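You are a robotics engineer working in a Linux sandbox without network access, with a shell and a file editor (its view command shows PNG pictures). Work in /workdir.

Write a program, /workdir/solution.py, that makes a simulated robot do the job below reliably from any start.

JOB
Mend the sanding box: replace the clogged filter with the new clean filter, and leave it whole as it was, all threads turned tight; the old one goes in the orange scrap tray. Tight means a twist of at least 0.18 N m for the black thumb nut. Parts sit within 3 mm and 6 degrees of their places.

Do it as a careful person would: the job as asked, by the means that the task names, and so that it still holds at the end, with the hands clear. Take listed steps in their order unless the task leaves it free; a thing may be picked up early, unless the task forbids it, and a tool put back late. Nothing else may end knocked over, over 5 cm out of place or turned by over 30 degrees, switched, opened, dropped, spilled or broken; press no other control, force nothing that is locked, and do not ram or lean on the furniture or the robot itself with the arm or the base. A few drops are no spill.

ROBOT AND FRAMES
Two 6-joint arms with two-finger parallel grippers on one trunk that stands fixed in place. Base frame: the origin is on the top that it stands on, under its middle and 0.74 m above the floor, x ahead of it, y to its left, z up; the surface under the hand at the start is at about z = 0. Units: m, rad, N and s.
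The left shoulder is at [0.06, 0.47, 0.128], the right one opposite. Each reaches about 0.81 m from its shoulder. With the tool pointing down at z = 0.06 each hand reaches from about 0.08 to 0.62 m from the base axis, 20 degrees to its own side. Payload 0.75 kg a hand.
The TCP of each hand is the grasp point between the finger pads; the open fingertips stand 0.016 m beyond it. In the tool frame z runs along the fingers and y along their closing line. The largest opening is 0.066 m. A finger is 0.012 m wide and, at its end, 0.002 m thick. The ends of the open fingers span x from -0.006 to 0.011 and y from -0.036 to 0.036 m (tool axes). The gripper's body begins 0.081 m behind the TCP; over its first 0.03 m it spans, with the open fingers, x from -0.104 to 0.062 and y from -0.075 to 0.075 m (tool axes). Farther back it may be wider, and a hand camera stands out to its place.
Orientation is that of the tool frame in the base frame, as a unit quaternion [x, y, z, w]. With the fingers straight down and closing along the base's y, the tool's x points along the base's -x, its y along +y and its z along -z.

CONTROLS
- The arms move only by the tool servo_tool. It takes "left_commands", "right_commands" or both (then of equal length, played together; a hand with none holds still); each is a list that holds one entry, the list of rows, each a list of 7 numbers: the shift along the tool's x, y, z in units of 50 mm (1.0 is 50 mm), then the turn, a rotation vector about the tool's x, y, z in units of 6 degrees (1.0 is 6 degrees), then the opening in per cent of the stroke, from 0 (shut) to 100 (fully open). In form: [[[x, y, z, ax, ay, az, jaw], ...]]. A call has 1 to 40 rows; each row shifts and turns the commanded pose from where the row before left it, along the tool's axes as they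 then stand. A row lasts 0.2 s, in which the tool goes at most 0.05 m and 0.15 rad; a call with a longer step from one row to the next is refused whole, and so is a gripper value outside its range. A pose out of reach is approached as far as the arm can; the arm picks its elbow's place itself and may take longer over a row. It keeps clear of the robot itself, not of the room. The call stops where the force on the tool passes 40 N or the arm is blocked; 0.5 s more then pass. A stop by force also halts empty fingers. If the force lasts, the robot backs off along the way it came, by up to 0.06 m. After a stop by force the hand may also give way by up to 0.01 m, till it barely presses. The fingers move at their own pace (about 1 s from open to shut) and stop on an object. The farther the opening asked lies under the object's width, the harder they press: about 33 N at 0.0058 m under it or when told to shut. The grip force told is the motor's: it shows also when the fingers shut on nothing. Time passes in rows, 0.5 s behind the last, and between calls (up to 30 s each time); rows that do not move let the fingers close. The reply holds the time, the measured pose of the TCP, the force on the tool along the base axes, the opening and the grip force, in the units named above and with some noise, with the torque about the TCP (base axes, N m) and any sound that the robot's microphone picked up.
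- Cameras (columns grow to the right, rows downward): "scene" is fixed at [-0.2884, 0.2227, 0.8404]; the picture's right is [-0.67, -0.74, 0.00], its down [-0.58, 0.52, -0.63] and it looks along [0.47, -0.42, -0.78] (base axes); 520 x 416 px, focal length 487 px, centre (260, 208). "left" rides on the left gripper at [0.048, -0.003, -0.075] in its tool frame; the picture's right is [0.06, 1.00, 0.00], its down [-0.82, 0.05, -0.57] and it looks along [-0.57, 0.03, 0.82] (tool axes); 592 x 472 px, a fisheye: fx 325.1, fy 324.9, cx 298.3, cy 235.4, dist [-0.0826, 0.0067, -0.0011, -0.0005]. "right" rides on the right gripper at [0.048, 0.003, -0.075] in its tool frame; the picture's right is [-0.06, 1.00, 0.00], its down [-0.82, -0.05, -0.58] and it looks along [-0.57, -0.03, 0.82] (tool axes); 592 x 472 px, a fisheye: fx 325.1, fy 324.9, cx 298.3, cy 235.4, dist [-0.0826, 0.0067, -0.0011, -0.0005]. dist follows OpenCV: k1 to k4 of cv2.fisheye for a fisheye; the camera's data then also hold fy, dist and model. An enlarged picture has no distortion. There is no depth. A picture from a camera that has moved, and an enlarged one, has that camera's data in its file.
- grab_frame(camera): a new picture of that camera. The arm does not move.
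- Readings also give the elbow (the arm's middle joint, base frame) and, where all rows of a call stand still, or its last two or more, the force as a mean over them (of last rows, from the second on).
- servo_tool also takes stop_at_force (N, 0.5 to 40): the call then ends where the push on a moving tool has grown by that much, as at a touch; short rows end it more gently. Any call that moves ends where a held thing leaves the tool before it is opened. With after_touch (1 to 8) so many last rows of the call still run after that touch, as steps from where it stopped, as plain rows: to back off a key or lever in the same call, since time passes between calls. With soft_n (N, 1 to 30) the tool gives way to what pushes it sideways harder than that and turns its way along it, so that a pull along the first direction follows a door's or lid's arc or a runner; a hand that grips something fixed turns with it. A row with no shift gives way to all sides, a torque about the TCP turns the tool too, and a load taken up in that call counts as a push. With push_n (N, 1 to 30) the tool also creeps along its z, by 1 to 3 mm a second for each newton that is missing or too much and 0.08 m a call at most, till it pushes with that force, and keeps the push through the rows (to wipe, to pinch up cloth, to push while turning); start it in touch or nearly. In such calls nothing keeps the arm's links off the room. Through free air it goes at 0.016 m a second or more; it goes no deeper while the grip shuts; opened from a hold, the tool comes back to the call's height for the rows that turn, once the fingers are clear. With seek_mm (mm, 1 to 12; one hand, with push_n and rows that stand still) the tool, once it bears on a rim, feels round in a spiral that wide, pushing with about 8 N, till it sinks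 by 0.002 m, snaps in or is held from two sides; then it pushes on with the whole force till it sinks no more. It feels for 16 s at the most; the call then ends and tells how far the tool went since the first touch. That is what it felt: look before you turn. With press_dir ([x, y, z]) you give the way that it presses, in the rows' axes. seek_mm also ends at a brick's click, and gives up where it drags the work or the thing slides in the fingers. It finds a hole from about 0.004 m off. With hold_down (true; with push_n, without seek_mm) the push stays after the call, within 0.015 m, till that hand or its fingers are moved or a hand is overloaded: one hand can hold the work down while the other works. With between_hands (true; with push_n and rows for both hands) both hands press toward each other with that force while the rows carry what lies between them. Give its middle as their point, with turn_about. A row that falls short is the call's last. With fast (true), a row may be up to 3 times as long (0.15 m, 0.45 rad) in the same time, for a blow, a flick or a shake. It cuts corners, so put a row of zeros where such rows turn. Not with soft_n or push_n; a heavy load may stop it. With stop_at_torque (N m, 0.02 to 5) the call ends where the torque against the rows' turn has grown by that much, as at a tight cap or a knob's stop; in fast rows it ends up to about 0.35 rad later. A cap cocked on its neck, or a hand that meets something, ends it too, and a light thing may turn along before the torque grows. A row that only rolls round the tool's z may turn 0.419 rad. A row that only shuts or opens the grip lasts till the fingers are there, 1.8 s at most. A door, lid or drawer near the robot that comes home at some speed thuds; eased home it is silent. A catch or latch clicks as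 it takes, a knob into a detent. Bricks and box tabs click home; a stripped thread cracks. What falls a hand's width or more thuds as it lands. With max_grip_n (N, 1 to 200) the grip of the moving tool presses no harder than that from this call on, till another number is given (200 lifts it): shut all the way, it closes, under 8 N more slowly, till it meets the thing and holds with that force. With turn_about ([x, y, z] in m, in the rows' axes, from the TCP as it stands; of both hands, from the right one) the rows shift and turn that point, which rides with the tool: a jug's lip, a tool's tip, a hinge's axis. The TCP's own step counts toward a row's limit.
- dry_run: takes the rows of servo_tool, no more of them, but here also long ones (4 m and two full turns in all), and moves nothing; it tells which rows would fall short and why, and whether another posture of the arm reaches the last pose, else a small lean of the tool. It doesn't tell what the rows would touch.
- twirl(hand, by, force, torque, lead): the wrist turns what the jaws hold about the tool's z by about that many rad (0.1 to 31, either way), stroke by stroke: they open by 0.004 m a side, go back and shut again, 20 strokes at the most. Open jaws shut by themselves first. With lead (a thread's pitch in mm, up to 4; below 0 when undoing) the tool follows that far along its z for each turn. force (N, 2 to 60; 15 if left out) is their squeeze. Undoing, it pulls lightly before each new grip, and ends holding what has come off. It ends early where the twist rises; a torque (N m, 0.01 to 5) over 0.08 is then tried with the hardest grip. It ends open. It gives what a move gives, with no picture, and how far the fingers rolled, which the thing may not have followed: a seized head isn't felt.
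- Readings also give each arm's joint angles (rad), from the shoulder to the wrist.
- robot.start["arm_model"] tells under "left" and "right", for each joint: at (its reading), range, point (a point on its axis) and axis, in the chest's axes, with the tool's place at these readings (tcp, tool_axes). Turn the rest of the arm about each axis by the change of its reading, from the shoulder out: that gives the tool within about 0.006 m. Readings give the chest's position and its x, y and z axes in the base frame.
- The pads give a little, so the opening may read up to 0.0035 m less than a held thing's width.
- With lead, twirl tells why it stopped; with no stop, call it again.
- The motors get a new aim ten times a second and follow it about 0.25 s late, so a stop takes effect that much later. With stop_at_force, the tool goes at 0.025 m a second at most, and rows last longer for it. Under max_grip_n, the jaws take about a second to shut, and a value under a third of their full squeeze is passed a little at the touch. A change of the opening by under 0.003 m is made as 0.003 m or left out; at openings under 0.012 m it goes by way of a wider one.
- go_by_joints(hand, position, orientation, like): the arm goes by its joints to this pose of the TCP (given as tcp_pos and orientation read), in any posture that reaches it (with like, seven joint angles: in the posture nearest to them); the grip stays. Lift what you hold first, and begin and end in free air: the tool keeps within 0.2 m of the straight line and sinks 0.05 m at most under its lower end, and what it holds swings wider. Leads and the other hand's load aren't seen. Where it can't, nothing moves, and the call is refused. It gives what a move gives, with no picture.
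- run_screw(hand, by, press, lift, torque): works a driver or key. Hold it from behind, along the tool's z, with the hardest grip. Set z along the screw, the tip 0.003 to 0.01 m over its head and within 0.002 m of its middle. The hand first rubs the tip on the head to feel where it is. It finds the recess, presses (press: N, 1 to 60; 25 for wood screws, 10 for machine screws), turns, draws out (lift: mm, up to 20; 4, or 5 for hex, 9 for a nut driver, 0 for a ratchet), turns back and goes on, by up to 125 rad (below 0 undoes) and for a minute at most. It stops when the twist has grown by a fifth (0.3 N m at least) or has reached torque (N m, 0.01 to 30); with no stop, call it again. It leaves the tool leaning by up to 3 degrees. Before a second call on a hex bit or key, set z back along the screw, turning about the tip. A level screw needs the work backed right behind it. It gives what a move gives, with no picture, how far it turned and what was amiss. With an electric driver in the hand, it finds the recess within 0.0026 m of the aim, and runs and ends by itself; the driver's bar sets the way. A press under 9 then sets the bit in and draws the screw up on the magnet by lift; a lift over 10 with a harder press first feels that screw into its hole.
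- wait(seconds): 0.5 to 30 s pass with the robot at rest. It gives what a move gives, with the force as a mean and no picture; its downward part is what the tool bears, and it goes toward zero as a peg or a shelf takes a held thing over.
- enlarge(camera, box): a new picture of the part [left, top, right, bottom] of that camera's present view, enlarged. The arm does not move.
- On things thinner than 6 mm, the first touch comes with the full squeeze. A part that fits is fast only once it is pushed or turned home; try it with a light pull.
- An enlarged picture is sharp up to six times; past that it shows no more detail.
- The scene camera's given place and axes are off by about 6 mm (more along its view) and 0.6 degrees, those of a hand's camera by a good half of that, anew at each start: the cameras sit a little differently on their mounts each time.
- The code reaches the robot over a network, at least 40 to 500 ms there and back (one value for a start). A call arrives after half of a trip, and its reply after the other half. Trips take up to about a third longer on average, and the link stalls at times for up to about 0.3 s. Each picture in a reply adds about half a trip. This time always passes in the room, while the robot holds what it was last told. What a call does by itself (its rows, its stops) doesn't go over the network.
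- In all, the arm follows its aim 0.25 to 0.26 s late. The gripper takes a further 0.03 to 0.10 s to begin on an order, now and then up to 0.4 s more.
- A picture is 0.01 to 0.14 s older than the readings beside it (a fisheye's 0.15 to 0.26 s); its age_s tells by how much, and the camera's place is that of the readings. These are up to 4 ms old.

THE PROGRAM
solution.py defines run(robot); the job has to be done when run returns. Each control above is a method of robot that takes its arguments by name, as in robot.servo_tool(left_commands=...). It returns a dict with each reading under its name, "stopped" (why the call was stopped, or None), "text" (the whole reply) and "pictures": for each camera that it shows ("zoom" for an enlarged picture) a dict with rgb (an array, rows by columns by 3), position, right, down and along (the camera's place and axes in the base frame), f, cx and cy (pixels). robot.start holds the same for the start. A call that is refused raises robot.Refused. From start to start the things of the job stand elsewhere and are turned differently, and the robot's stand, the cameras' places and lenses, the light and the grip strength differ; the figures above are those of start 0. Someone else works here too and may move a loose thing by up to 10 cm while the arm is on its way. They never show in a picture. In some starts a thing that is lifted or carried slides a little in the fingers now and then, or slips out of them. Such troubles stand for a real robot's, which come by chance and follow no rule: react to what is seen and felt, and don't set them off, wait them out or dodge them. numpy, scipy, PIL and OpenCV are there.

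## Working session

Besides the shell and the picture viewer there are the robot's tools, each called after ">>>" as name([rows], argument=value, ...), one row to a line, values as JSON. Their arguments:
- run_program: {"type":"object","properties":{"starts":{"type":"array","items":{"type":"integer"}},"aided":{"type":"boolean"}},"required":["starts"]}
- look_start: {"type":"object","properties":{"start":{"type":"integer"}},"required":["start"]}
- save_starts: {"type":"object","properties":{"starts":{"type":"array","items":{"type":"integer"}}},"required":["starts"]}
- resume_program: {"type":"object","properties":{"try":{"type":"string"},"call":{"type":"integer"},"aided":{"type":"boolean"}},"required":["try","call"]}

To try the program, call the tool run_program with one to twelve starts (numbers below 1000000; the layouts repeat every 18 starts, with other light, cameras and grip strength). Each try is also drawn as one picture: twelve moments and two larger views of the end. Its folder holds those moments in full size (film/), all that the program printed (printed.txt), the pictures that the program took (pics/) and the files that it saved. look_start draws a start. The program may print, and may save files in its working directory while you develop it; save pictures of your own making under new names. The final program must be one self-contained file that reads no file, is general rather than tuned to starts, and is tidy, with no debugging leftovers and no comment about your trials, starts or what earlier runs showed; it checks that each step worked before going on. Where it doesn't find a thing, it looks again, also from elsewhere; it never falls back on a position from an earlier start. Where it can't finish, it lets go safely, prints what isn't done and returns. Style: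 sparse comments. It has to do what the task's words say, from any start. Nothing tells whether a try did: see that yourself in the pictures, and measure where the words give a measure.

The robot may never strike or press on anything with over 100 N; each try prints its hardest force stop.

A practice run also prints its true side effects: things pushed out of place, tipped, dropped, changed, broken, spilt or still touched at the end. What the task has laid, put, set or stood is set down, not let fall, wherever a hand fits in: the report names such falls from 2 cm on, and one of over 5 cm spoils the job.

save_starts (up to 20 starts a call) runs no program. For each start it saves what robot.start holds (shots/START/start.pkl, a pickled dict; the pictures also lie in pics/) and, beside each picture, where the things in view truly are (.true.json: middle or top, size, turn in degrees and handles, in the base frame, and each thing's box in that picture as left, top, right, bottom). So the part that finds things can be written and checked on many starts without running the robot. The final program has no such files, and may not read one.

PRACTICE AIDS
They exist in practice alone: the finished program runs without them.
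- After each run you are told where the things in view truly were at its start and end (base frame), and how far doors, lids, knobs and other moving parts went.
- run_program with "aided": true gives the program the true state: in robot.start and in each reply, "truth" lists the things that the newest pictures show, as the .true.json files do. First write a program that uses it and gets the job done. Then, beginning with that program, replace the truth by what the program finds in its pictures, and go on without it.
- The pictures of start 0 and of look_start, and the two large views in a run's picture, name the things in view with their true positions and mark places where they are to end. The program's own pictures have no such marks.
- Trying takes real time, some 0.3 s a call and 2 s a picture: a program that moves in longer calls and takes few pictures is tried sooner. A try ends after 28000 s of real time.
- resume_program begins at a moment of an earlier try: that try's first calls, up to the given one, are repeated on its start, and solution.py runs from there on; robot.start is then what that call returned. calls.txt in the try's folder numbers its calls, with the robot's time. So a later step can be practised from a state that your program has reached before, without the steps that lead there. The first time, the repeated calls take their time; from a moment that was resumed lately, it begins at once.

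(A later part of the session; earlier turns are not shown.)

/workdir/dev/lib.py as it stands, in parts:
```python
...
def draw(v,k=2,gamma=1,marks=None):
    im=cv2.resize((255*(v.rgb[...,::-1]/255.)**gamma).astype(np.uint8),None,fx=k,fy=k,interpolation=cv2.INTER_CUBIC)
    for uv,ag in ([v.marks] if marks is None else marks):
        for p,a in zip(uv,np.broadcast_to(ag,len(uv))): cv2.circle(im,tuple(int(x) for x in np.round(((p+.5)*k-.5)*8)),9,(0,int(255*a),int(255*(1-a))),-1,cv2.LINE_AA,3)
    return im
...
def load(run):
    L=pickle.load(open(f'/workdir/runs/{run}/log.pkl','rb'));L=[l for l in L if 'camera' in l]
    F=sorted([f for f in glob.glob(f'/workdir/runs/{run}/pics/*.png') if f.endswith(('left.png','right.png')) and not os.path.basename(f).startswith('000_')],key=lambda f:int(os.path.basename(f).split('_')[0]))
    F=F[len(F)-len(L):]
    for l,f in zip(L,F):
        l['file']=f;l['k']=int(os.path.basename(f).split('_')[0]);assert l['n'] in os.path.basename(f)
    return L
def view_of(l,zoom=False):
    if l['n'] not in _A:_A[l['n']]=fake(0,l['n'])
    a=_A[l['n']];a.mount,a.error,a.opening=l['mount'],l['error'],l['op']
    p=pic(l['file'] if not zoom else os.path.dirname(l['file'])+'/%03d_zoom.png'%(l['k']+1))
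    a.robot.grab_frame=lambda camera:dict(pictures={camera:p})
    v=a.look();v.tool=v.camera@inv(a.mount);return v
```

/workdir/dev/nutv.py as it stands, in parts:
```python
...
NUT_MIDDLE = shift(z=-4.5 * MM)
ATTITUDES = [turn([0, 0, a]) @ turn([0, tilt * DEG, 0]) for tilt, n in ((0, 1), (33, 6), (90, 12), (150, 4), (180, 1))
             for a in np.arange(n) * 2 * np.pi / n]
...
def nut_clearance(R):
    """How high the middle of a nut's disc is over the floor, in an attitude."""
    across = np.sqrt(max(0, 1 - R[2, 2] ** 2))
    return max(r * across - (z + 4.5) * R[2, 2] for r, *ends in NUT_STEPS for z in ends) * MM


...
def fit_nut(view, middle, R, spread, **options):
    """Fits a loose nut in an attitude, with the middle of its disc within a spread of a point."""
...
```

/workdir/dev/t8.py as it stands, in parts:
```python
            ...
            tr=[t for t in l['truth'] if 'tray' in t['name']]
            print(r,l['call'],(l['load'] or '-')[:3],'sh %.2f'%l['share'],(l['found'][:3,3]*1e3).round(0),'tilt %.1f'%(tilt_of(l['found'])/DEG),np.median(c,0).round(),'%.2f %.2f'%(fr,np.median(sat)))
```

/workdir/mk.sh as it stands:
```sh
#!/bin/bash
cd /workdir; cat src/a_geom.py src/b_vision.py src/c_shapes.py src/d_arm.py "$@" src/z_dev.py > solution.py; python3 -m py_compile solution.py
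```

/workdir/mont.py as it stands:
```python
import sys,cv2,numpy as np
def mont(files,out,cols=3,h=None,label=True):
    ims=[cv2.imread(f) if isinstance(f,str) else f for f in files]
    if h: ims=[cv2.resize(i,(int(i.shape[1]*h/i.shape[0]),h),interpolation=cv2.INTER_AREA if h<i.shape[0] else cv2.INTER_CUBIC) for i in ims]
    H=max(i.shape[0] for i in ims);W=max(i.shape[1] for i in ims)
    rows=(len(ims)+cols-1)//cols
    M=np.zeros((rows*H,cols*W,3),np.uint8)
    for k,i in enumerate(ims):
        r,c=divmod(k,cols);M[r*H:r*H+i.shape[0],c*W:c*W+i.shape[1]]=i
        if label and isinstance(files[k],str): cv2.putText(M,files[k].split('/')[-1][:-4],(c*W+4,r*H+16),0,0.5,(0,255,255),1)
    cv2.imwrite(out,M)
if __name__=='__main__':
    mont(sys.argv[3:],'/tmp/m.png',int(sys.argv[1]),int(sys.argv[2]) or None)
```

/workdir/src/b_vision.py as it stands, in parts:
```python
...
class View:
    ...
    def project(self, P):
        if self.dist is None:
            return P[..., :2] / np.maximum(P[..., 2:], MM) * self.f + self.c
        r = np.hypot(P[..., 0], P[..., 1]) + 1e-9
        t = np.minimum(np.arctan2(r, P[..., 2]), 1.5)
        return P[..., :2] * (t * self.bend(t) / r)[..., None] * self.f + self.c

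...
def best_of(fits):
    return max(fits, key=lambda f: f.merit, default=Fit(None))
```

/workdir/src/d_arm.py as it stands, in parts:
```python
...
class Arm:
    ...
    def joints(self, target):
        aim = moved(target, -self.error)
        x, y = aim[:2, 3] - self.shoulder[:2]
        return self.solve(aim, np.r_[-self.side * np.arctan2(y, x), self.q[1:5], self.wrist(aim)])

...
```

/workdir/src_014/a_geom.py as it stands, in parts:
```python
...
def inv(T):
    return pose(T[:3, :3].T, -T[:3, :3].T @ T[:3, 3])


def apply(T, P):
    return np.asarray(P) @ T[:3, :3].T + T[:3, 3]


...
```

```bash
cd /workdir && sed -n 330,600p src/e_job.py; cat src/y_drop.py src/z_dev.py
```

```text
                self.nuts[other].place = self.on_stud(other)
        arm.jaw = nut.width + 0.014
        self.approach(arm, self.box, lambda: self.on_stud(arm, nut.raised) @ nut.grasp, (0.03, 0.014))
        arm.step(self.on_stud(arm, nut.raised + 4 * MM) @ nut.grasp, 0.005)

    def seize(self, arm, angle):
        """Winds the open hand back to an angle of the wrist and takes the nut on its stud."""
        nut = self.nuts[arm]
        arm.grip(nut.width + 0.011)
        arm.roll(arm.side * arm.q[5] - angle)
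        self.track(arm, self.box)
        centre = apply(self.on_stud(arm, np.clip(nut.raised, 0, THREAD)), nut.grasp[:3, 3])
        arm.settle(downward(centre, heading(arm.tool)), 1 * MM, 1.5 * MM, 0.8 * DEG, pace=0.006)
        self.close_on(arm, nut)

    def stroke(self, arm, way, **options):
        """Turns the nut as far as the wrist goes: way is 1 to tighten, -1 to undo."""
        nut = self.nuts[arm]
        self.seize(arm, way * SWING)
        if way > 0:
            arm.step(shift(z=-1.5 * MM) @ arm.tool, free=False)
        turned = arm.roll(2 * way * SWING, **options)
        nut.raised -= PITCH * turned / (2 * np.pi)
        note(arm.name[0], 'stroke', nut.raised * 1e3, turned, arm.opening * 1e3, (inv(self.on_stud(arm)) @ arm.tool)[:3, 3] * 1e3, arm.force, arm.twist, truth('black thumb nut'))  #dev

    def gauge(self, arm):
        """Measures how far the nut stands above its seat, with the open hand around it."""
        nut = self.nuts[arm]
        guess = np.clip(nut.raised, 0, THREAD)
        arm.grip(nut.width + 0.011)
        arm.roll(arm.side * (arm.q[5] - arm.wrist(self.on_stud(arm) @ nut.grasp)))
        for _ in range(3):
            arm.settle(self.on_stud(arm, guess) @ nut.grasp, 1 * MM, 2 * MM, 1 * DEG, pace=0.006)
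            self.track(arm, self.box)
            view = arm.look()
            prior = inv(view.camera) @ self.on_stud(arm, guess)
            best = best_of(fit(view, NUT, prior, [0.4 * MM, 0.4 * MM, 4 * MM, 0.01, 0.01, 0.002], (4, 3, 2, 2),
                               prior @ shift(0, y * MM, z * MM - guess), contrast=nut.contrast)
                           for y in (-1, 0, 1) for z in range(-1, 11))
            off = (inv(self.on_stud(arm)) @ view.camera @ best.T)[:3, 3]
            note(arm.name[0], 'nut height', best.share, best.count, off * 1e3, truth('black thumb nut'))  #dev
            if best.share > 0.35 and norm(off[:2]) < 2 * MM:
                nut.place, nut.raised = view.camera @ best.T, off[2]
                return
            guess += 2 * MM
        raise Mishap(f'the {nut.name} is not to be seen on its stud')

    def comes_off(self, arm):
        """Pulls lightly at a nut that has risen to the end of its thread."""
        nut = self.nuts[arm]
        self.gauge(arm)
        if nut.raised < THREAD - 1.5 * PITCH:
            return False
        arm.settle(self.on_stud(arm, nut.raised) @ nut.grasp, 1 * MM, 1.2 * MM, pace=0.006)
        self.close_on(arm, nut)
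        start, before = arm.tool, gap(self.box.place, arm.tool)[2]
        for rise in (2 * MM, 4 * MM, 6 * MM):
            arm.step(shift(z=rise) @ start, 0.004, free=False)
            if arm.force[2] < -9:
                break
        nut.place = arm.tool @ inv(start) @ nut.place
        self.track(arm, self.box)
        note(arm.name[0], 'pull', (gap(self.box.place, arm.tool)[2] - before) * 1e3, arm.force)  #dev
        if gap(self.box.place, arm.tool)[2] - before > 2 * MM:
            return True
        arm.step(start, 0.004, free=False)
        nut.raised = THREAD - PITCH
        return False

    def take_nut_off(self, arm):
        nut = self.nuts[arm]
        if not nut.loose:
            self.reach_stud(arm)
            for _ in range(24):
                self.stroke(arm, -1)
                if nut.raised > THREAD + PITCH / 2 and self.comes_off(arm):
                    break
            else:
                raise Trouble(f'the {nut.name} does not come off')
            nut.loose = True
            self.hold(arm, nut)
            self.lift(arm, 0.016)
        self.pick(arm, nut)
        self.park(arm)

    def take_grille_off(self, arm):
        if self.grille.place is None:
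            self.find(arm, self.box)
            self.grille.place = self.on_box(arm, 0, 0, PLATE)
        self.pick(arm, self.grille)
        self.park(arm)
        self.box.shape = BOX

    def scrap_filter(self, arm):
        inside = lambda: facing(arm, self.tray.place) @ shift(z=-0.5 * MM)
        if arm.load:
            self.park(arm)
        self.find(arm, self.tray)
        if self.old.place is None:
            self.find(arm, self.box)
            self.old.place = self.on_box(arm, 0, 0, -POCKET)
        self.pick(arm, self.old)
        self.set_down(arm, inside())
        self.track(arm, self.tray)
        self.check(self.old, inside(), 0.025, 6 * DEG)

    def check(self, part, seat, within=3 * MM, lean=2.5 * DEG):
        off = gap(seat, part.place)
        note('check', part.name, off[:3] * 1e3, tilt_of(inv(seat) @ part.place) / DEG, wrap(yaw_of(part.place) - yaw_of(seat), np.pi) / DEG)  #dev
        if norm(off[:3]) > within or tilt_of(inv(seat) @ part.place) > lean:
            raise Mishap(f'the {part.name} does not sit in its place')

    def install(self, arm, part, seat, clear, offsets):
        """Fits a part that hides the box when held: the empty hand first sights the box from where it will let go."""
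        if arm.load or norm(gap(part.place, self.box.place)[:2]) < 0.12:
            self.pick(arm, part)
            self.park(arm)
        self.find(arm, self.box)
        self.approach(arm, self.box, lambda: seat() @ part.grasp, (clear + 0.02, clear))
        self.pick(arm, part)
        travel(arm, shift(z=clear + 0.025) @ seat() @ inv(arm.held))
        self.feel(arm)
        for x, y in offsets:
            self.lower(arm, seat() @ shift(x, y), clear)
            self.feel(arm)
            ends = apply(inv(seat()) @ arm.tool @ arm.held, [(-STUD_X, 0, 0), (STUD_X, 0, 0)])
            note('ends', ends.ravel() * 1e3)  #dev
            if ends[:, 2].max() < 8.5 * MM:
                return self.withdraw(arm)
            self.lift(arm, clear + 3 * MM - ends[:, 2].min())
            self.feel(arm)
        raise Mishap(f'the {part.name} does not go into its place')

    def fit_filter(self, arm):
        seat = lambda: self.on_box(arm, 0, 0, -POCKET)
        self.install(arm, self.new, seat, POCKET + self.new.height + 4 * MM, 2 * SPIRAL[:7])
        self.track(arm, self.box)
        self.check(self.new, seat())

    def fit_grille(self, arm):
        seat = lambda: self.on_box(arm, 0, 0, PLATE)
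        self.install(arm, self.grille, seat, STUD_HEIGHT + 4 * MM, SPIRAL)
        self.check(self.grille, seat(), 7 * MM)
        self.box.shape = COVERED

    def tighten(self, arm):
        nut = self.nuts[arm]
        self.gauge(arm)
        for _ in range(24):
            self.stroke(arm, 1, pace=0.14, stop_at_torque=0.15)
            stopped = arm.reply['stopped']
            if stopped or nut.raised < -1.5 * PITCH:
                self.gauge(arm)
                if stopped and nut.raised < 1.5 * PITCH:
                    break
                if stopped:  # jammed above its seat
                    self.stroke(arm, -1)
        else:
            raise Trouble(f'the {nut.name} does not run down its thread')
        self.seize(arm, 1.0)
        twists = [0.0] * 5
        for _ in range(20):
            arm.roll(0.04)
            note(arm.name[0], 'twist', arm.twist, truth('black thumb nut'))  #dev
            twists.append(arm.twist)
            if arm.twist > TWIST or np.mean(twists[-5:]) > 0.8 * TWIST:
                return arm.grip(nut.width + 0.014)
        raise Mishap(f'the {nut.name} does not get tight')

    def fit_nut(self, arm):
        nut = self.nuts[arm]
        if nut.loose:
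            seat = lambda: self.on_stud(arm, THREAD)
            self.pick(arm, nut)
            self.feel(arm)
            self.find(arm, self.box)
            travel(arm, shift(z=0.035) @ seat() @ inv(arm.held), 0.145)
            for x, y in [(0, 0), (0, 0), *SPIRAL]:
                self.feel(arm)
                self.approach(arm, self.box, lambda: seat() @ inv(arm.held), (0.016,))
                if self.lower(arm, seat() @ shift(x, y), 12 * MM) < 5 * MM:
                    break
                self.lift(arm, 0.006)
            else:
                raise Mishap(f'the {nut.name} does not go on its stud')
            self.release(arm)
            nut.loose, nut.raised = False, THREAD
        else:
            self.reach_stud(arm)
        self.tighten(arm)
        self.lift(arm, 0.03)

    def steps(self):
        left, right = self.arms
        return [('finding the clean filter', right, lambda arm: self.find(arm, self.new)),
                ('taking off the left nut', left, self.take_nut_off),
                ('taking off the right nut', right, self.take_nut_off),
                ('taking off the grille', left, self.take_grille_off),
                ('putting the clogged filter in the tray', left, self.scrap_filter),
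                ('fitting the clean filter', right, self.fit_filter),
                ('fitting the grille', left, self.fit_grille),
                ('fitting and tightening the left nut', left, self.fit_nut),
                ('fitting and tightening the right nut', right, self.fit_nut)]

    def back_off(self, arm):
        if not arm.load:
            arm.grip(min(STROKE, max(arm.jaw, arm.opening + 0.012)))
        self.lift(arm, 0.03)

    def attempt(self, arm, step):
        for left in range(5, -1, -1):
            try:
                return step(arm)
            except Mishap as mishap:
                note('MISHAP', mishap)  #dev
                if not left:
                    raise
                print(f'Trying again: {mishap}.')
            with suppress(Mishap):
                self.back_off(arm)

    def work(self, steps):
        """Does the steps, striking each from the list once it is done."""
        for arm in self.arms:
            self.attempt(arm, self.prepare)
            self.attempt(arm, rest)
        self.spot_box()
        while steps:
            _, arm, step = steps[0]
            note('=====', _); DEV['step'] = _  #dev
            self.attempt(arm, step)
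            steps.pop(0)
            if not steps or steps[0][1] is not arm:
                self.attempt(arm, rest)

    def give_up(self):
        for arm in self.arms:
            with suppress(Trouble, self.robot.Refused):
                self.back_off(arm)
            with suppress(Trouble, self.robot.Refused):
                self.attempt(arm, lambda arm: arm.load and self.park(arm))
            with suppress(Trouble, self.robot.Refused):
                rest(arm)


def main(robot):
    job = Job(robot)
    steps = job.steps()
    try:
        job.work(steps)
    except (Trouble, robot.Refused) as trouble:
        note('GIVE UP', trouble)  #dev
        print(f'Stopping: {trouble}.')
        job.give_up()
    print('Not done: ' + ', '.join(step[0] for step in steps) + '.' if steps else 'The sanding box is mended.')

DROPS = dict(rng=None, n={}, p=dict(nut=0.5, grille=0.6, filter=0.7))
_send = Arm.send
def send(self, rows, **o):
    if DROPS['rng'] is None:
        DROPS['rng'] = np.random.default_rng(int(self.robot.start['pictures']['scene']['rgb'].sum()) + SEED)
    rng = DROPS['rng']
    if self.load and not o and sum(norm(r[:2]) for r in rows) * 0.05 > 0.08:
        key = (self.load.name, DEV.get('step'))
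        if DROPS['n'].get(key, 0) < 2 and rng.random() < DROPS['p'][self.load.name.split()[-1]]:
            DROPS['n'][key] = DROPS['n'].get(key, 0) + 1
            k = int(rng.integers(0, len(rows)))
            wide = float(100 * (self.load.width + 0.02) / STROKE)
            full = [[*map(float, r), 0.0] for r in rows[:k]] + [[*map(float, r), wide] for r in rows[k:k + 2]]
            self.take(self.robot.servo_tool(**{self.name + '_commands': [full]}))
            note('DROP', self.load.name, self.tool[:3, 3] * 1e3)
            self.jaw = 0
            return _send(self, [[0] * 6])
    return _send(self, rows, **o)
Arm.send = send
SEED = 0

import pickle
np.set_printoptions(precision=2, suppress=True, linewidth=200)
UNITS = np.array([1e3, 1e3, 1e3, 57.3, 57.3, 57.3])
LOG = []
DEV = dict(n=0)
def note(*a):
    with open('notes.txt', 'a') as f:
        print('%d %.0f' % (DEV['n'], DEV.get('t', 0)), *[round(float(x), 2) if isinstance(x, (float, np.floating)) else x for x in a], file=f)
def trace(arm, what, target):
    with open('trace.txt', 'a') as f:
        print(DEV['n'], arm.reply.get('clock'), arm.name[0], what, arm.tool[:3, 3] * 1e3, 'miss', -gap(arm.tool, target) * UNITS, 'lead', (arm.lead * 1e3).round(0), 'F', arm.force, 'op %.1f' % (arm.opening * 1e3), file=f)
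JL = []
def joints_log(arm, way, went, lead, free):
    JL.append(dict(call=DEV['n'], n=arm.name, way=way, went=went, lead=lead, before=arm.lead.copy(), free=free, q=arm.q.copy(), F=arm.force, load=arm.load and arm.load.name))
def keep(arm, view):
    LOG.append(dict(call=DEV['n'], n=arm.name, mount=arm.mount.copy(), error=arm.error.copy(), op=arm.opening, read=view.read, camera=view.camera, tag=DEV.get('tag'), truth=DEV.get('truth'), held=arm.held, load=arm.load and arm.load.name))
def seen(arm, part, view, best):
    LOG[-1].update(part=part.name, prior=part.place, covered=part.shape is COVERED)
    if best.T is None: return note(arm.name[0], 'sees no', part.name)
    W = view.camera @ best.T; extra = []
    LOG[-1].update(found=W, share=best.share)
    note(arm.name[0], 'sees', part.name, best.share, best.count, W[:3, 3] * 1e3, yaw_of(W) / DEG, 'tilt', tilt_of(W) / DEG, 'err', arm.error[3:] / DEG, *(['TRUE', truth(TRUE_NAME(part))] if part.fallen else []))
TRUE_NAME = lambda part: dict(nut='black thumb nut', grille='slatted grille').get(part.name.split()[-1], part.name)
class Spy:
    def __init__(s, robot):
        s.robot = robot; s.start = robot.start; s.Refused = robot.Refused
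    def __getattr__(s, name):
        def call(**k):
            r = getattr(s.robot, name)(**k); DEV['n'] += 1
            DEV['t'] = r.get('clock', DEV.get('t', 0))
            if 'truth' in r: DEV['truth'] = r['truth']
            return r
        return call
def truth(name):
    return [(t['centre'], t['yaw'], t['tilt']) for t in DEV.get('truth', []) if t['name'] == name]
def run(robot):
    try:
        main(Spy(robot))
    except Exception as e:
        import traceback; note('CRASH', traceback.format_exc()); print('CRASH', repr(e))
    finally:
        pickle.dump(LOG, open('log.pkl', 'wb')); pickle.dump(JL, open('joints.pkl', 'wb'))
```

```bash
cd /workdir && cat dev/nutv.py dev/lib.py dev/t14.py dev/t12.py
```

```text
NUT_STEPS = ((13.6, -9, 0), (6.9, -15, -9))  # radius and extent along the axis of the disc and of the hub
NUT_MIDDLE = shift(z=-4.5 * MM)
ATTITUDES = [turn([0, 0, a]) @ turn([0, tilt * DEG, 0]) for tilt, n in ((0, 1), (33, 6), (90, 12), (150, 4), (180, 1))
             for a in np.arange(n) * 2 * np.pi / n]


def loose_nut_shape(eye):
    """The edges of a nut that show from a point in its own frame."""
    side = np.cross((0, 0, 1), eye + (1e-6, 0, 0))
    side /= norm(side)
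    edges = [circle((0, 0, z), 3.1, -1, 16) for z in (0, -15) if abs(eye[2]) > 0.35 * norm(eye)]
    for r, *ends in NUT_STEPS:
        edges += [circle((0, 0, z), r, 0, round(3.5 * r)) for z in ends]
        edges += [line(*(s * r * side + (0, 0, z) for z in ends), -s * side, -1, 1.8, 1) for s in (1, -1)
                  if abs(eye[2]) < 0.8 * norm(eye)]
    E = np.vstack(edges)
    sight = E[:, None, :3] + (eye - E[:, None, :3]) / norm(eye) * np.arange(1, 30)[:, None] * MM
    radius, z = norm(sight[..., :2], axis=2) / MM, sight[..., 2] / MM
    covered = sum((radius < r - 0.15) & (low < z) & (z < high) for r, low, high in NUT_STEPS)
    return Shape([E[~covered.any(1)]])


def nut_clearance(R):
    """How high the middle of a nut's disc is over the floor, in an attitude."""
    across = np.sqrt(max(0, 1 - R[2, 2] ** 2))
    return max(r * across - (z + 4.5) * R[2, 2] for r, *ends in NUT_STEPS for z in ends) * MM


def paleness(rgb):
    """Low for black and grey, high for what is bright or coloured."""
    return np.log(3 * rgb.max(-1) - 2 * rgb.min(-1) + 10)


def stands_out(view, shape, T, moves):
    """For each move in the picture, how much of the ground round a shape is paler than the shape."""
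    hull = cv2.convexHull(view.project(apply(T, shape.edges[:, :3])).astype(np.float32))[:, 0]
    hull = np.vstack([hull, hull[:1]])
    way = np.r_[0, np.cumsum(norm(np.diff(hull, axis=0), axis=1))]
    rim = np.c_[tuple(np.interp(np.arange(24) / 24 * way[-1], way, u) for u in hull.T)]
    rings = rim.mean(0) + (rim - rim.mean(0)) * np.array([0.35, 0.6, 0.82, 1.15, 1.3])[:, None, None]
    pale = paleness(view.sample(rings.reshape(-1, 2) + moves[:, None])).reshape(-1, 5, 24)
    inner = np.percentile(pale[:, :3], 88, axis=(1, 2))
    return np.clip((pale[:, 3:].mean(1) - inner[:, None]) / 0.3, -0.3, 1).mean(1)


def fit_nut(view, middle, R, spread, **options):
    """Fits a loose nut in an attitude, with the middle of its disc within a spread of a point."""
    back = inv(view.camera)
    shape = loose_nut_shape(inv(back @ pose(R, middle) @ inv(NUT_MIDDLE))[:3, 3])
    steps = np.arange(-spread, spread + 1e-6, 2 * MM)
    points = middle + np.array([(x, y, 0) for x in steps for y in steps])
    moves = view.project(apply(back, points)) - view.project(apply(back, middle))
    middle = points[stands_out(view, shape, back @ pose(R, middle) @ inv(NUT_MIDDLE), moves).argmax()]
    lean = 0.02 if abs(R[2, 2]) > 0.97 else 0.15
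    found = fit(view, shape, back @ pose(R, middle) @ inv(NUT_MIDDLE), [0.006, 0.006, 0.004, lean, lean, 0.25],
                (8, 6, 4, 3, 2, 2), pivot=back @ shift(*middle), contrast=3.0, **options)
    found.out = stands_out(view, shape, found.T, np.zeros((1, 2)))[0]
    return found


def dark_spots(view, plane, radius, count=6, res=1.25 * MM):
    """Points of a plane at which the picture shows a dark spot of about a nut's size."""
    image, shown = view.rectified(plane, radius + 0.025, res)
    closed = lambda image, kernel: cv2.morphologyEx(image, cv2.MORPH_CLOSE, kernel.astype(np.uint8))
    fine = closed(np.where(shown, paleness(image), 5), np.ones((6, 6)))
    lines = np.ones((1, 45)), np.ones((45, 1)), np.eye(33), np.eye(33)[::-1]
    depth = cv2.GaussianBlur(np.min([closed(fine, k) for k in lines], 0) - fine, (0, 0), 5)
    rows, cols = np.nonzero((depth >= cv2.dilate(depth, np.ones((11, 11), np.uint8))) & (depth > 0.03))
    order = np.argsort(-depth[rows, cols])[:count]
    return apply(plane, np.c_[cols - len(depth) // 2, rows - len(depth) // 2, 0 * rows][order] * res)


def search_nut(view, centre, radius, floors, count, **options):
    eye, fits = view.camera[:3, 3], []
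    for spot in dark_spots(view, shift(*centre), radius, count):
        for floor in floors:
            for R in ATTITUDES:
                middle = eye + (spot - eye) * (eye[2] - floor - nut_clearance(R)) / (eye[2] - spot[2])
                fits.append(fit_nut(view, middle, R, 0.012, **options))
    return fits
import sys,json,pickle,glob,os
sys.path.insert(0,'/workdir');sys.path.insert(0,'/workdir/dev')
for _f in ('a_geom','b_vision','c_shapes','d_arm'): exec(open(f'/workdir/src/{_f}.py').read())
from mont import mont
np.set_printoptions(precision=2,suppress=True,linewidth=200)
UNITS=np.array([1e3,1e3,1e3,57.3,57.3,57.3])
def note(*a): pass
def pic(path):
    p=json.load(open(path[:-4]+'.json'));p['rgb']=np.ascontiguousarray(cv2.imread(path)[...,::-1]);return p
def draw(v,k=2,gamma=1,marks=None):
    im=cv2.resize((255*(v.rgb[...,::-1]/255.)**gamma).astype(np.uint8),None,fx=k,fy=k,interpolation=cv2.INTER_CUBIC)
    for uv,ag in ([v.marks] if marks is None else marks):
        for p,a in zip(uv,np.broadcast_to(ag,len(uv))): cv2.circle(im,tuple(int(x) for x in np.round(((p+.5)*k-.5)*8)),9,(0,int(255*a),int(255*(1-a))),-1,cv2.LINE_AA,3)
    return im
def rectify(v,T,x0,x1,y0,y1,res,z=0):
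    """T: thing in camera frame"""
    X,Y=np.meshgrid(np.arange(x0,x1,res),np.arange(y0,y1,res));P=np.stack([X,-Y,0*X+z],-1)*MM
    return np.ascontiguousarray(v.sample(v.project(apply(T,P)),v.rgb)[...,::-1])
def bundle(views,Ts,fn,g,sg,iters=8,reach=3):
    g=np.array(g,float);g0=g.copy();n=len(g);Ts=list(Ts)
    for it in range(iters):
        S=fn(g);D=[(fn(g+1e-3*np.eye(n)[i]).edges[:,:3]-S.edges[:,:3])/1e-3 for i in range(n)]
        S.edges=np.c_[S.edges,np.arange(len(S.edges))]
        N=n+6*len(views);H=np.zeros((N,N));b=np.zeros(N);rs=[]
        for k,(v,T) in enumerate(zip(views,Ts)):
            E,P,uv,nn=visible_edges(v,S,T,());idx=E[:,10].astype(int)
            off,st=nearest_edges(v,uv,nn,E[:,9],reach)
            gr=np.stack([((v.project(P+d*1e-5)-uv)*nn).sum(1)/1e-5 for d in T[:3,:3].T],1)
            J=np.zeros((len(E),N));J[:,n+6*k:n+6*k+6]=np.c_[gr,np.cross(E[:,:3],gr)]
            for i in range(n):J[:,i]=(gr*D[i][idx]).sum(1)
            w=st**2/(st**2+36)/(1+(off/(reach/3))**2)**1.5
            H+=J.T@(J*w[:,None]);b+=J.T@(w*off);v.marks=(uv,st**2/(st**2+36)*np.exp(-off**2));rs.append(v.marks[1].mean())
        H[:n,:n]+=np.diag(1/np.array(sg,float)**2);b[:n]-=(g-g0)/np.array(sg,float)**2;H[n:,n:]+=np.eye(N-n)*1e2
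        d=np.linalg.solve(H,b);g+=d[:n]
        Ts=[T@from_vector(d[n+6*k:n+6*k+6]) for k,T in enumerate(Ts)]
    return g,Ts,np.array(rs)
class Bot: pass
def fake(start=0,name='left'):
    r=Bot();r.start=pickle.load(open(f'/workdir/shots/{start%18}/start.pkl','rb'));return Arm(r,name)
def keep(*a): pass
_A={}
def load(run):
    L=pickle.load(open(f'/workdir/runs/{run}/log.pkl','rb'));L=[l for l in L if 'camera' in l]
    F=sorted([f for f in glob.glob(f'/workdir/runs/{run}/pics/*.png') if f.endswith(('left.png','right.png')) and not os.path.basename(f).startswith('000_')],key=lambda f:int(os.path.basename(f).split('_')[0]))
    F=F[len(F)-len(L):]
    for l,f in zip(L,F):
        l['file']=f;l['k']=int(os.path.basename(f).split('_')[0]);assert l['n'] in os.path.basename(f)
    return L
def view_of(l,zoom=False):
    if l['n'] not in _A:_A[l['n']]=fake(0,l['n'])
    a=_A[l['n']];a.mount,a.error,a.opening=l['mount'],l['error'],l['op']
    p=pic(l['file'] if not zoom else os.path.dirname(l['file'])+'/%03d_zoom.png'%(l['k']+1))
    a.robot.grab_frame=lambda camera:dict(pictures={camera:p})
    v=a.look();v.tool=v.camera@inv(a.mount);return v
exec(open('/workdir/dev/lib.py').read());exec(open('/workdir/dev/nutv.py').read())
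res=[]
for r in sorted(glob.glob('runs/01[345]_*')):
    r=os.path.basename(r)
    for l in load(r):
        if 'nut' not in l.get('part','') or 'found' not in l or l['prior'] is None: continue
        tool=l['camera']@inv(l['mount'])
        if tool[2,3]>0.2: continue
        v=view_of(l);nuts=[t for t in l['truth'] if t['name']=='black thumb nut']
        if not nuts: continue
        m=(l['prior']@NUT_MIDDLE)[:3,3];n=min(nuts,key=lambda t:norm(np.array(t['centre'])-m))
        there=norm((np.array(n['centre'])-m)[:2])<.02
        floor=m[2]-.0105+(.006 if n['tilt']>170 and r[:3]=='015' else 0)*0
        eye=v.camera[:3,3];F=[]
        for R in ATTITUDES:
            F.append(fit_nut(v,eye+(m-eye)*(eye[2]-floor-nut_clearance(R))/(eye[2]-m[2]),R,0.008))
        for f in F:f.share*=max(f.out,0)**.5;f.merit=f.share**2*f.count
        b=best_of(F);W=v.camera@b.T;t=np.arccos(W[2,2])/DEG
        others=max(f.merit for f in F if abs(np.arccos((v.camera@f.T)[2,2])/DEG-n['tilt'])>14)
        res.append((r,l['call'],there,n['tilt'],t,b.share,b.out,b.merit,others,(tool[2,3]-m[2])*1e3,*((W[:3,3]-l['found'][:3,3])*1e3)))
pickle.dump(res,open('/tmp/res.pkl','wb'))
A=np.array([x[2:] for x in res],float)
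up=(A[:,0]==1)&(A[:,1]<5)
print('upright',up.sum(),'share',np.percentile(A[up,3],[0,2,10,50]),'tilt',np.percentile(A[up,2],[50,90,98,100]),'diff',A[up,8:].mean(0),A[up,8:].std(0))
for x in res:
    if not x[2] or abs(x[3]-x[4])>12 or x[5]<.5 : print(x[0][4:],x[1],x[2],x[3],np.round(x[4:10],2))
exec(open('/workdir/dev/lib.py').read());exec(open('/workdir/dev/nutv.py').read())
import time
cases=[]
for r in ('015_start27','015_start29','015_start32','015_start33','015_start1','015_start4'):
    for l in load(r):
        if 'nut' in l.get('part','') and (l['camera']@inv(l['mount']))[2,3]>0.2: cases.append((r,l))
for r,l in cases[::int(sys.argv[1])]:
    v=view_of(l);t=time.time()
    c=np.r_[apply(v.tool,(-0.06,0,0))[:2],0.05]
    F=search_nut(v,c,0.2,(0.005,0.087),int(sys.argv[2]))
    bx=[t_ for t_ in l['truth'] if t_['name']=='sanding box'];by=bx[0]['centre'][1] if bx else -0.045
    def ok(f):
        p=(v.camera@f.T@NUT_MIDDLE)[:3,3];m=max(abs(p[0]-.16)-.056,abs(p[1]-by)-.094)
        return m<0.005 if p[2]>.06 else m>0
    F=[f for f in F if ok(f)]
    for f in F: f.merit*=max(f.out,0)
    nuts=[t_ for t_ in l['truth'] if t_['name']=='black thumb nut']
    marks=[n['centre'] for n in nuts]+[(.231,by,.045),(.16,by,.096)]
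    def who(f):
        uv=v.project((f.T@NUT_MIDDLE)[:3,3])
        d=[norm(uv-v.project(apply(inv(v.camera),m))) for m in marks]
        return int(np.argmin(d)) if min(d)<28 else -1
    out=[]
    W_=[who(f) for f in F]
    for k in list(range(len(marks)))+[-1]:
        b=best_of(f for f,w in zip(F,W_) if w==k)
        tr='junk' if k<0 else 'T%d' %nuts[k]['tilt'] if k<len(nuts) else ('port','tab')[k-len(nuts)]
        if b.T is None:
            if tr[0]=='T':out.append(tr+':-')
            continue
        W=v.camera@b.T@NUT_MIDDLE
        out.append('%s %.2f/%.2f m%.0f'%(tr,b.share,b.out,b.merit)+(' t%.0f'%(np.arccos(W[2,2])/DEG) if tr[0]=='T' else ''))
    print(r[9:],l['call'],'%.0fs'%(time.time()-t),'|'.join(out))
```

```bash
cd /workdir && cat > /tmp/f.py <<'E'
import pickle,glob,numpy as np
np.set_printoptions(precision=1,suppress=True,linewidth=200)
for r in sorted(glob.glob('runs/01[45]_*')):
    J=pickle.load(open(r+'/joints.pkl','rb'))
    F=np.array([j['F'] for j in J]);fr=np.array([j['free'] for j in J]);c=np.array([j['call'] for j in J])
    lat=np.hypot(F[:,0],F[:,1])
    k=np.argsort(-lat*fr)[:4]
    print(r[5:],len(J),'lat',np.percentile(lat[fr],[50,90,99]),[(int(c[i]),round(lat[i],1),J[i]['load']) for i in k],'z',np.percentile(F[fr,2],[0,1,99,100]))
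E
python3 /tmp/f.py; cat dev/sumr.sh
```

```text
014_start19 474 lat [1.5 5.7 7.4] [(439, np.float64(8.0), 'grille'), (438, np.float64(7.6), 'grille'), (244, np.float64(7.5), None), (366, np.float64(7.5), 'clean filter')] z [-4.6 -4.2  2.6  3.1]
014_start22 428 lat [1.3 5.5 7.9] [(436, np.float64(8.8), 'grille'), (437, np.float64(8.7), 'grille'), (282, np.float64(8.4), None), (283, np.float64(7.9), None)] z [-4.3 -3.9  2.4  2.9]
014_start24 532 lat [1.7 6.5 8.8] [(472, np.float64(9.7), 'grille'), (473, np.float64(9.2), 'grille'), (244, np.float64(8.9), None), (475, np.float64(8.8), 'grille')] z [-4.9 -4.2  2.7  3.4]
014_start26 485 lat [ 2.3  7.4 12.9] [(687, np.float64(14.0), None), (686, np.float64(13.9), None), (690, np.float64(13.1), None), (691, np.float64(13.0), None)] z [-8.3 -5.3  2.9  5.4]
014_start27 238 lat [1.3 6.1 7.9] [(375, np.float64(8.7), None), (226, np.float64(8.5), None), (367, np.float64(7.9), None), (281, np.float64(7.7), None)] z [-4.2 -3.9  2.3  3.7]
014_start28 468 lat [1.7 5.5 7.9] [(434, np.float64(8.8), 'grille'), (405, np.float64(8.2), None), (462, np.float64(8.0), None), (402, np.float64(7.9), None)] z [-4.1 -3.9  2.4  2.7]
014_start29 278 lat [1.3 6.2 9.1] [(352, np.float64(15.1), 'clogged filter'), (233, np.float64(9.4), None), (331, np.float64(9.1), 'clogged filter'), (225, np.float64(8.9), None)] z [-4.2 -3.7 34.4 36. ]
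014_start30 471 lat [2.  6.7 8.5] [(316, np.float64(9.4), 'clogged filter'), (239, np.float64(9.2), None), (23, np.float64(8.6), None), (500, np.float64(8.6), None)] z [-4.9 -4.3 30.7 33.4]
014_start31 571 lat [1.6 5.3 7.1] [(370, np.float64(7.5), None), (568, np.float64(7.4), 'grille'), (468, np.float64(7.3), None), (496, np.float64(7.2), 'clean filter')] z [-4.6 -3.9  2.6  2.9]
014_start32 455 lat [1.7 7.2 9. ] [(597, np.float64(9.5), None), (419, np.float64(9.4), None), (564, np.float64(9.2), 'grille'), (386, np.float64(9.1), 'grille')] z [-4.6 -4.3  2.5  3. ]
014_start33 306 lat [1.4 6.1 7.9] [(297, np.float64(8.2), None), (21, np.float64(8.1), None), (387, np.float64(8.0), 'clogged filter'), (381, np.float64(7.8), 'clogged filter')] z [-3.9 -3.7 33.9 39.8]
014_start35 507 lat [1.6 5.8 8.2] [(449, np.float64(9.1), 'grille'), (448, np.float64(8.9), 'grille'), (425, np.float64(8.3), None), (247, np.float64(8.2), None)] z [-5.  -4.2  2.7  3.3]
015_start1 579 lat [ 1.6  6.6 10.1] [(252, np.float64(10.6), None), (261, np.float64(10.5), 'right nut'), (786, np.float64(10.5), None), (794, np.float64(10.3), None)] z [-5.  -4.5  2.7  3.2]
015_start27 1659 lat [ 3.5 11.1 19.6] [(1079, np.float64(23.4), 'right nut'), (1570, np.float64(22.8), 'right nut'), (1167, np.float64(21.9), 'right nut'), (1569, np.float64(21.9), 'right nut')] z [-9.  -5.3 15.  25.7]
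015_start29 147 lat [2.5 5.9 8.2] [(130, np.float64(8.7), 'left nut'), (124, np.float64(8.2), 'left nut'), (132, np.float64(8.0), 'left nut'), (256, np.float64(7.9), None)] z [-3.8 -3.7  3.   3.2]
015_start32 100 lat [1.7 6.  7.2] [(19, np.float64(8.2), None), (18, np.float64(7.2), None), (21, np.float64(7.0), None), (142, np.float64(6.7), None)] z [-3.6 -3.6  8.4 10.9]
015_start33 132 lat [1.9 5.2 7.3] [(21, np.float64(8.0), None), (20, np.float64(7.3), None), (146, np.float64(7.3), None), (212, np.float64(6.7), None)] z [-3.7 -3.2  2.5  2.7]
015_start4 230 lat [1.7 6.  7.9] [(339, np.float64(8.6), None), (381, np.float64(8.0), None), (257, np.float64(7.9), 'grille'), (240, np.float64(7.8), None)] z [-4.5 -4.2  2.4  3.3]
#!/bin/bash
# summary of a batch: sumr.sh 014
cd /workdir/runs
for d in $1_start*; do echo "== $d $(tail -1 $d/notes.txt | cut -d' ' -f1,2) lowered: $(grep -c lowered $d/notes.txt)"; awk '/=====/{s=$0; sub(/.*===== /,"",s)} /MISHAP|GIVE|CRASH/{print "   ["s"] "$0}' $d/notes.txt | cut -c1-150; done
```

```bash
cd /workdir && awk '$1>=672 && $1<=700' runs/014_start26/trace.txt | cut -c1-190; awk '$1>=640 && $1<=720' runs/014_start26/notes.txt | cut -c1-170
```

```text
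672 906.6 r step [ 265.9 -171.7   76.7] miss [-1.58 -0.27  0.86  0.03 -0.07  0.11] lead [ 2. 17.  7. -2. -2.  2.] F [-0.4  0.4  2.7] op 44.6
674 907.8 r step [ 270.  -169.4   68.6] miss [-0.98 -0.44 -1.53 -0.25  0.24  0.13] lead [-2. 17. -7. -3. -2. -2.] F [-2.  -3.3  0.5] op 44.6
676 909.5 r step [ 273.6 -166.3   47.8] miss [ 1.39  1.43  1.48  0.4  -0.06 -0.05] lead [-2. 17.  7. -6. -2.  2.] F [0.6 0.5 1.5] op 44.6
677 910.3 r step [ 273.7 -168.    45.5] miss [ 1.49 -0.27 -0.82 -0.08 -0.23  0.04] lead [ 2. 17.  7. -2.  6.  2.] F [0.3 0.5 1.9] op 44.6
678 911.5 r step [ 270.7 -168.3   45.1] miss [-1.51 -0.57 -1.22 -0.17  0.34 -0.1 ] lead [  2. -19.   2.   2.   2.   0.] F [ 3.2  2.6 -1.8] op 44.6
679 912.5 r step [ 272.7 -166.6   47. ] miss [ 0.49  1.13  0.68 -0.    0.02 -0.04] lead [ -2. -21.  -7.  -2.  -7.  -3.] F [-0.5  0.2 -1.8] op 44.6
680 913.5 r step [ 271.7 -168.3   47.3] miss [-0.51 -0.57  0.98  0.16 -0.14 -0.05] lead [ -2. -17.   7.  -1.  -2.  -4.] F [ 2.8  3.7 -0.5] op 44.6
682 915.7 r step [ 271.8 -169.9   31.6] miss [ 1.28 -1.85  2.72  0.02 -0.24  0.52] lead [ 5. 17.  7. -2. -2.  6.] F [ 1.2 -0.9  3.1] op 44.6
683 916.7 r step [ 271.2 -170.3   27. ] miss [ 0.68 -2.25 -1.88 -0.39  0.17  0.29] lead [ 6. 17. -9.  2. -2.  2.] F [ -1.1 -10.3   5.4] op 44.6
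684 917.8 r step [ 271.2 -170.1   26.6] miss [ 0.68 -2.05 -2.28 -0.31  0.25  0.38] lead [  6. -21. -10.   2.  -2.   6.] F [ 1.6 -9.5 -5.2] op 44.6
685 918.6 r step [ 271.8 -170.4   27.2] miss [ 1.28 -2.35 -1.68 -0.47 -0.25  0.53] lead [  2. -17. -10.   7.   0.   2.] F [  1.1 -10.9  -1.4] op 44.6
686 919.5 r step [ 272.  -170.2   27.4] miss [ 1.48 -2.15 -1.48 -0.47 -0.39  0.11] lead [  2. -19. -10.   7.   5.   2.] F [  4.8 -13.   -6.4] op 43.9
687 920.2 r step [ 271.7 -169.6   27.8] miss [ 1.18 -1.55 -1.08 -0.17  0.13 -0.85] lead [  6. -21.  -7.   2.   2.  -6.] F [  3.9 -13.4  -7.5] op 43.9
688 921.0 r step [ 271.9 -168.8   28.3] miss [ 1.38 -0.75 -0.58 -0.    0.12 -0.53] lead [  6. -21.  -7.   0.   2.  -2.] F [  4.3 -12.   -8.3] op 43.9
689 921.8 r step [ 271.7 -168.5   28.6] miss [ 1.18 -0.45 -0.28  0.09  0.03 -0.29] lead [  2. -17.   7.  -4.   4.  -2.] F [ 8.2 -9.1 -4.6] op 43.7
690 922.6 r step [ 271.5 -168.3   28.8] miss [ 0.98 -0.25 -0.08  0.09  0.03 -0.21] lead [  5. -17.   5.  -5.   5.  -1.] F [  7.7 -10.6  -5.4] op 43.9
691 923.3 r step [ 270.3 -168.2   29.1] miss [-0.22 -0.15  0.22 -0.15  0.26  0.13] lead [  2. -13.   8.  -7.   2.   4.] F [  8.  -10.3  -4.1] op 43.7
694 926.1 r step [ 262.1 -159.2   42. ] miss [-3.7   5.9   1.25  0.66 -0.17  0.47] lead [ -6. -17.  -7.   2.   2.  -5.] F [ 3.2 -8.5 -4. ] op 26.9
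695 927.5 r step [ 259.3 -157.7   55.4] miss [-6.5   7.4   3.4   1.22 -0.06  0.05] lead [ -6. -17.  -7.  -7.   2.  -6.] F [ 0.  -0.5 -3.6] op 26.9
696 928.9 r step [ 265.4 -164.5   63.5] miss [-0.4   0.6   0.25  0.32  0.18 -0.41] lead [ -2. -17.  -7.  -2.   2.  -2.] F [ 0.5 -0.7 -3.2] op 26.9
697 930.2 r step [ 266.1 -165.3   74.4] miss [ 0.3  -0.2  -0.1  -0.    0.01 -0.16] lead [  2. -17.  -7.  -2.   2.  -2.] F [ 0.  -1.  -2.9] op 26.9
699 932.1 r step [ 266.2 -165.3  158.9] miss [ 0.1  -0.   -1.1  -0.16 -0.16 -0.09] lead [ -1. -17.  -7.   2.   2.  -2.] F [ 0.2  0.4 -2.5] op 26.9
700 934.5 r step [165.1 -71.3 192.9] miss [ 0.36 -0.66  1.23 -0.37 -0.33  0.52] lead [ 2. 17. -7.  2.  2.  2.] F [-0.8 -4.7 -1.9] op 26.9
640 868 l twist 0.25 [([0.16, 0.033, 0.094], -150.0, 0), ([0.309, -0.106, 0.018], -136.0, 0)]
641 869 l twist 0.14 [([0.16, 0.033, 0.094], -150.0, 0), ([0.309, -0.106, 0.018], -136.0, 0)]
642 870 l twist 0.22 [([0.16, 0.033, 0.094], -150.0, 0), ([0.309, -0.106, 0.018], -136.0, 0)]
643 871 l twist 0.26 [([0.16, 0.033, 0.094], -150.0, 0), ([0.309, -0.106, 0.018], -136.0, 0)]
644 871 l twist 0.35 [([0.16, 0.033, 0.094], -151.0, 0), ([0.309, -0.106, 0.018], -136.0, 0)]
645 872 l twist 0.35 [([0.16, 0.033, 0.094], -152.0, 0), ([0.309, -0.106, 0.018], -136.0, 0)]
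646 873 l twist 0.36 [([0.16, 0.033, 0.094], -154.0, 0), ([0.309, -0.106, 0.018], -136.0, 0)]
652 884 ===== fitting and tightening the right nut
654 887 r sees right nut 0.66 99 [ 318.35 -111.04   21.83] 90.34 tilt 0.37 err [ 4.1   1.93 -2.72]
657 890 r sees right nut 0.64 93 [ 316.92 -115.53   19.03] 93.73 tilt 0.12 err [ 4.1   1.93 -2.72]
659 891 r sees right nut 0.67 95 [ 317.04 -116.62   20.52] 93.73 tilt 0.17 err [ 4.1   1.93 -2.72]
662 894 r sees right nut 0.23 93 [ 311.88 -117.19   23.68] 93.73 tilt 0.19 err [ 4.1   1.93 -2.72]
663 894 r sees right nut 0.23 95 [ 321.02 -118.64   24.1 ] 93.73 tilt 0.16 err [ 4.1   1.93 -2.72]
663 894 MISHAP lost sight of the right nut
670 903 r sees right nut 0.66 96 [ 267.48 -171.43   23.84] 93.73 tilt 0.03 err [ 4.1   1.93 -2.72]
673 907 r sees right nut 0.67 96 [ 270.97 -168.97   18.13] 93.73 tilt 0.15 err [ 4.1   1.93 -2.72]
675 908 r sees right nut 0.64 95 [ 272.2  -167.74   21.32] 93.73 tilt 0.15 err [ 4.1   1.93 -2.72]
681 914 r sees right nut 0.64 94 [ 270.52 -168.07   21.88] 93.73 tilt 0.14 err [ 4.1   1.93 -2.72]
692 923 r sees right nut 0.65 94 [ 270.43 -167.07   21.95] 93.73 tilt 0.16 err [ 4.1   1.93 -2.72]
693 924 r grips right nut 26.9 [-2.24  4.49 -0.56 -0.36  0.03 -0.86]
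698 930 r feels right nut 0.81 77 [-1.34 -0.11 -0.32 -0.45 -0.23 -0.86]
701 934 r sees box 0.76 348 [176.89 -46.82  83.05] 91.48 tilt 0.45 err [ 4.1   1.93 -2.72]
704 938 r feels right nut 0.83 76 [-1.31 -0.07 -0.34 -0.32 -0.34 -0.86]
707 941 r sees box 0.72 341 [180.21 -51.01  80.31] 92.22 tilt 0.32 err [ 4.18  2.38 -2.74]
710 943 r sees box 0.74 342 [181.68 -50.15  82.12] 91.93 tilt 0.41 err [ 4.32  2.66 -2.75]
716 950 r lowered right nut [ 0.87 -0.61  7.26 -0.02 -0.07  0.08] aim 4.5 [ 0.6 -0.7 15. ] [([0.159, 0.036, 0.094], -150.0, 0), ([0.172, -0.121, 0.109], -143.0, 0)]
719 952 r feels right nut 0.83 77 [-1.26 -0.08 -0.47 -0.29 -0.34 -0.86]
```

```bash
cd /workdir && ./mk.sh src/e_job.py && nproc && time python3 dev/t14.py | cut -c1-130 | head -50
```

```text
2
upright 203 share [0.2  0.23 0.42 0.67] tilt [  0.82  29.43 142.87 179.74] diff [-0.03 -0.21  1.5 ] [0.46 2.03 3.23]
start0 223 True 0 [ 0.92  0.48  0.52 19.72 16.77 50.64]
start0 681 True 0 [28.11  0.35  0.48 10.23 10.23 29.86]
start0 685 True 0 [33.29  0.29  0.43  6.52  6.52 11.23]
start2 1560 True 0 [22.9   0.31  0.91  9.99  9.99 28.15]
start2 1562 True 0 [179.62   0.21   0.56   5.61   5.61  11.51]
start3 657 True 0 [ 0.83  0.46  0.57 17.91 12.29 28.23]
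start3 660 True 0 [30.76  0.26  0.39  5.43  5.43 10.4 ]
start5 713 True 0 [31.01  0.51  0.75 21.95 21.95 29.49]
start5 715 True 0 [29.62  0.21  0.55  3.95  3.95 11.47]
start7 590 True 0 [24.74  0.33  0.85  9.93  9.93 28.12]
start7 592 True 0 [179.67   0.25   0.56   7.48   7.48  10.32]
start19 232 True 0 [25.53  0.54  0.7  24.49 24.49 50.23]
start19 479 True 0 [179.74   0.35   1.    15.25  15.25  10.65]
start19 613 True 0 [179.44   0.21   0.59   5.4    5.4   10.24]
start22 605 True 0 [ 0.83  0.5   0.7  21.44 15.37 30.14]
start22 607 True 0 [ 0.82  0.42  0.58 15.47  4.88 10.84]
start24 516 True 0 [34.95  0.39  0.98 12.72 12.72 11.25]
start24 713 True 0 [32.36  0.48  0.84 19.14 19.14 29.73]
start24 716 True 0 [28.65  0.33  0.72  8.85  8.85 10.98]
start26 659 False 8 [ 0.56  0.59  0.87 29.69 26.55 53.34]
start26 662 False 0 [36.12  0.02  0.03  0.04  0.04 29.16]
start26 663 False 0 [32.48  0.03  0.02  0.05  0.05 28.45]
start26 670 False 0 [  0.07   0.    -0.06   0.     0.   147.31]
start26 675 True 0 [28.51  0.43  0.76 15.52 15.52 54.82]
start26 681 True 0 [31.2   0.37  0.67 11.28 11.28 30.13]
start26 692 True 0 [143.06   0.26   0.51   5.75   5.75  11.52]
start28 646 True 0 [31.75  0.49  0.75 19.69 19.69 28.76]
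start28 650 True 0 [138.24   0.25   0.53   5.59   5.59  10.3 ]
start30 660 True 0 [31.15  0.5   0.84 21.4  21.4  28.99]
start30 665 True 0 [30.06  0.23  0.72  4.8   4.8  10.97]
start31 606 True 0 [34.83  0.47  1.   17.79 17.79 10.48]
start31 747 True 0 [83.41  0.25  0.62  6.73  6.73 12.07]
start35 653 True 0 [30.64  0.32  0.82  8.79  8.79 29.74]
start35 655 True 0 [87.67  0.2   0.56  3.72  3.72 11.27]
start1 216 False 0 [ 23.37   0.44   1.    18.63  18.63 118.63]
start1 223 True 0 [ 22.13   0.71   1.    43.52  43.52 122.76]
start1 256 True 0 [36.62  0.5   0.87 20.35 20.35 10.71]
start1 741 False 0 [  0.11   0.    -0.09   0.     0.   136.98]
start1 785 True 0 [ 24.05   0.72   1.    45.14  45.14 123.22]
start27 220 True 180 [178.79   0.46   0.59  26.03   4.25  10.17]
start27 675 True 0 [ 0.87  0.48  0.73 20.01 11.92 28.52]
start27 678 True 0 [ 0.13  0.47  0.63 19.2   7.83 10.12]
start27 802 True 180 [29.62  0.55  0.94 25.05 25.05 28.57]
start27 804 True 180 [33.51  0.27  0.95  6.04  6.04 11.2 ]
start27 827 True 180 [90.09  0.25  0.75  7.39  7.39 28.75]
start27 829 True 180 [87.85  0.28  0.45  5.33  5.33 10.66]
start29 253 False 0 [ 82.88   0.25   0.69   8.31   8.31 111.22]
start29 261 False 0 [  0.04   0.    -0.13   0.     0.   112.82]
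start32 116 True 180 [ 0.05  0.57  0.84 27.36 27.36 55.08]
real	0m54.128s
user	0m52.844s
sys	0m0.299s
```

```bash
cd /workdir && cat > dev/t15.py <<'E'
exec(open('/workdir/dev/lib.py').read());exec(open('/workdir/dev/nutv.py').read())
ims=[]
for r,c in [('013_start0',685),('013_start2',1562),('013_start5',713),('014_start19',479),('014_start24',516),('014_start26',681),('015_start27',802),('015_start27',829)]:
    l=[l for l in load(r) if l['call']==c][0];v=view_of(l)
    m=(l['prior']@NUT_MIDDLE)[:3,3];floor=m[2]-.0105;eye=v.camera[:3,3];F=[]
    for R in ATTITUDES:
        f=fit_nut(v,eye+(m-eye)*(eye[2]-floor-nut_clearance(R))/(eye[2]-m[2]),R,0.008);f.marks=v.marks;F.append(f)
    for f in F:f.share*=max(f.out,0)**.5;f.merit=f.share**2*f.count
    b=best_of(F);k=0 if r[:3]!='015' else -1
    uv=v.project(apply(inv(v.camera),m)).astype(int)
    for f in (F[k],b):
        im=draw(v,2,.6,[f.marks]);im=im[max(0,2*uv[1]-150):2*uv[1]+150,2*uv[0]-150:2*uv[0]+150].copy()
        cv2.putText(im,'%.2f %.2f'%(f.share,f.out),(5,20),0,.6,(0,255,255),2)
        cv2.imwrite('/tmp/c%02d.png'%len(ims),im);ims.append('/tmp/c%02d.png'%len(ims))
    print(r,c,(l['found'][:3,3]-l['prior'][:3,3])*1e3)
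os.system('python3 mont.py 4 300 '+' '.join(ims))
E
python3 dev/t15.py
```

```text
013_start0 685 [ 0.04  0.22 -0.29]
013_start2 1562 [-0.62 -0.63 -0.34]
013_start5 713 [-1.24  1.01 -1.28]
014_start19 479 [ 0.34 -0.19 -0.38]
014_start24 516 [ 0.29 -0.62  2.33]
014_start26 681 [-1.68 -0.32  0.55]
015_start27 802 [-0.18 -0.78 -0.4 ]
015_start27 829 [-0.01 -0.23 -0.48]
```

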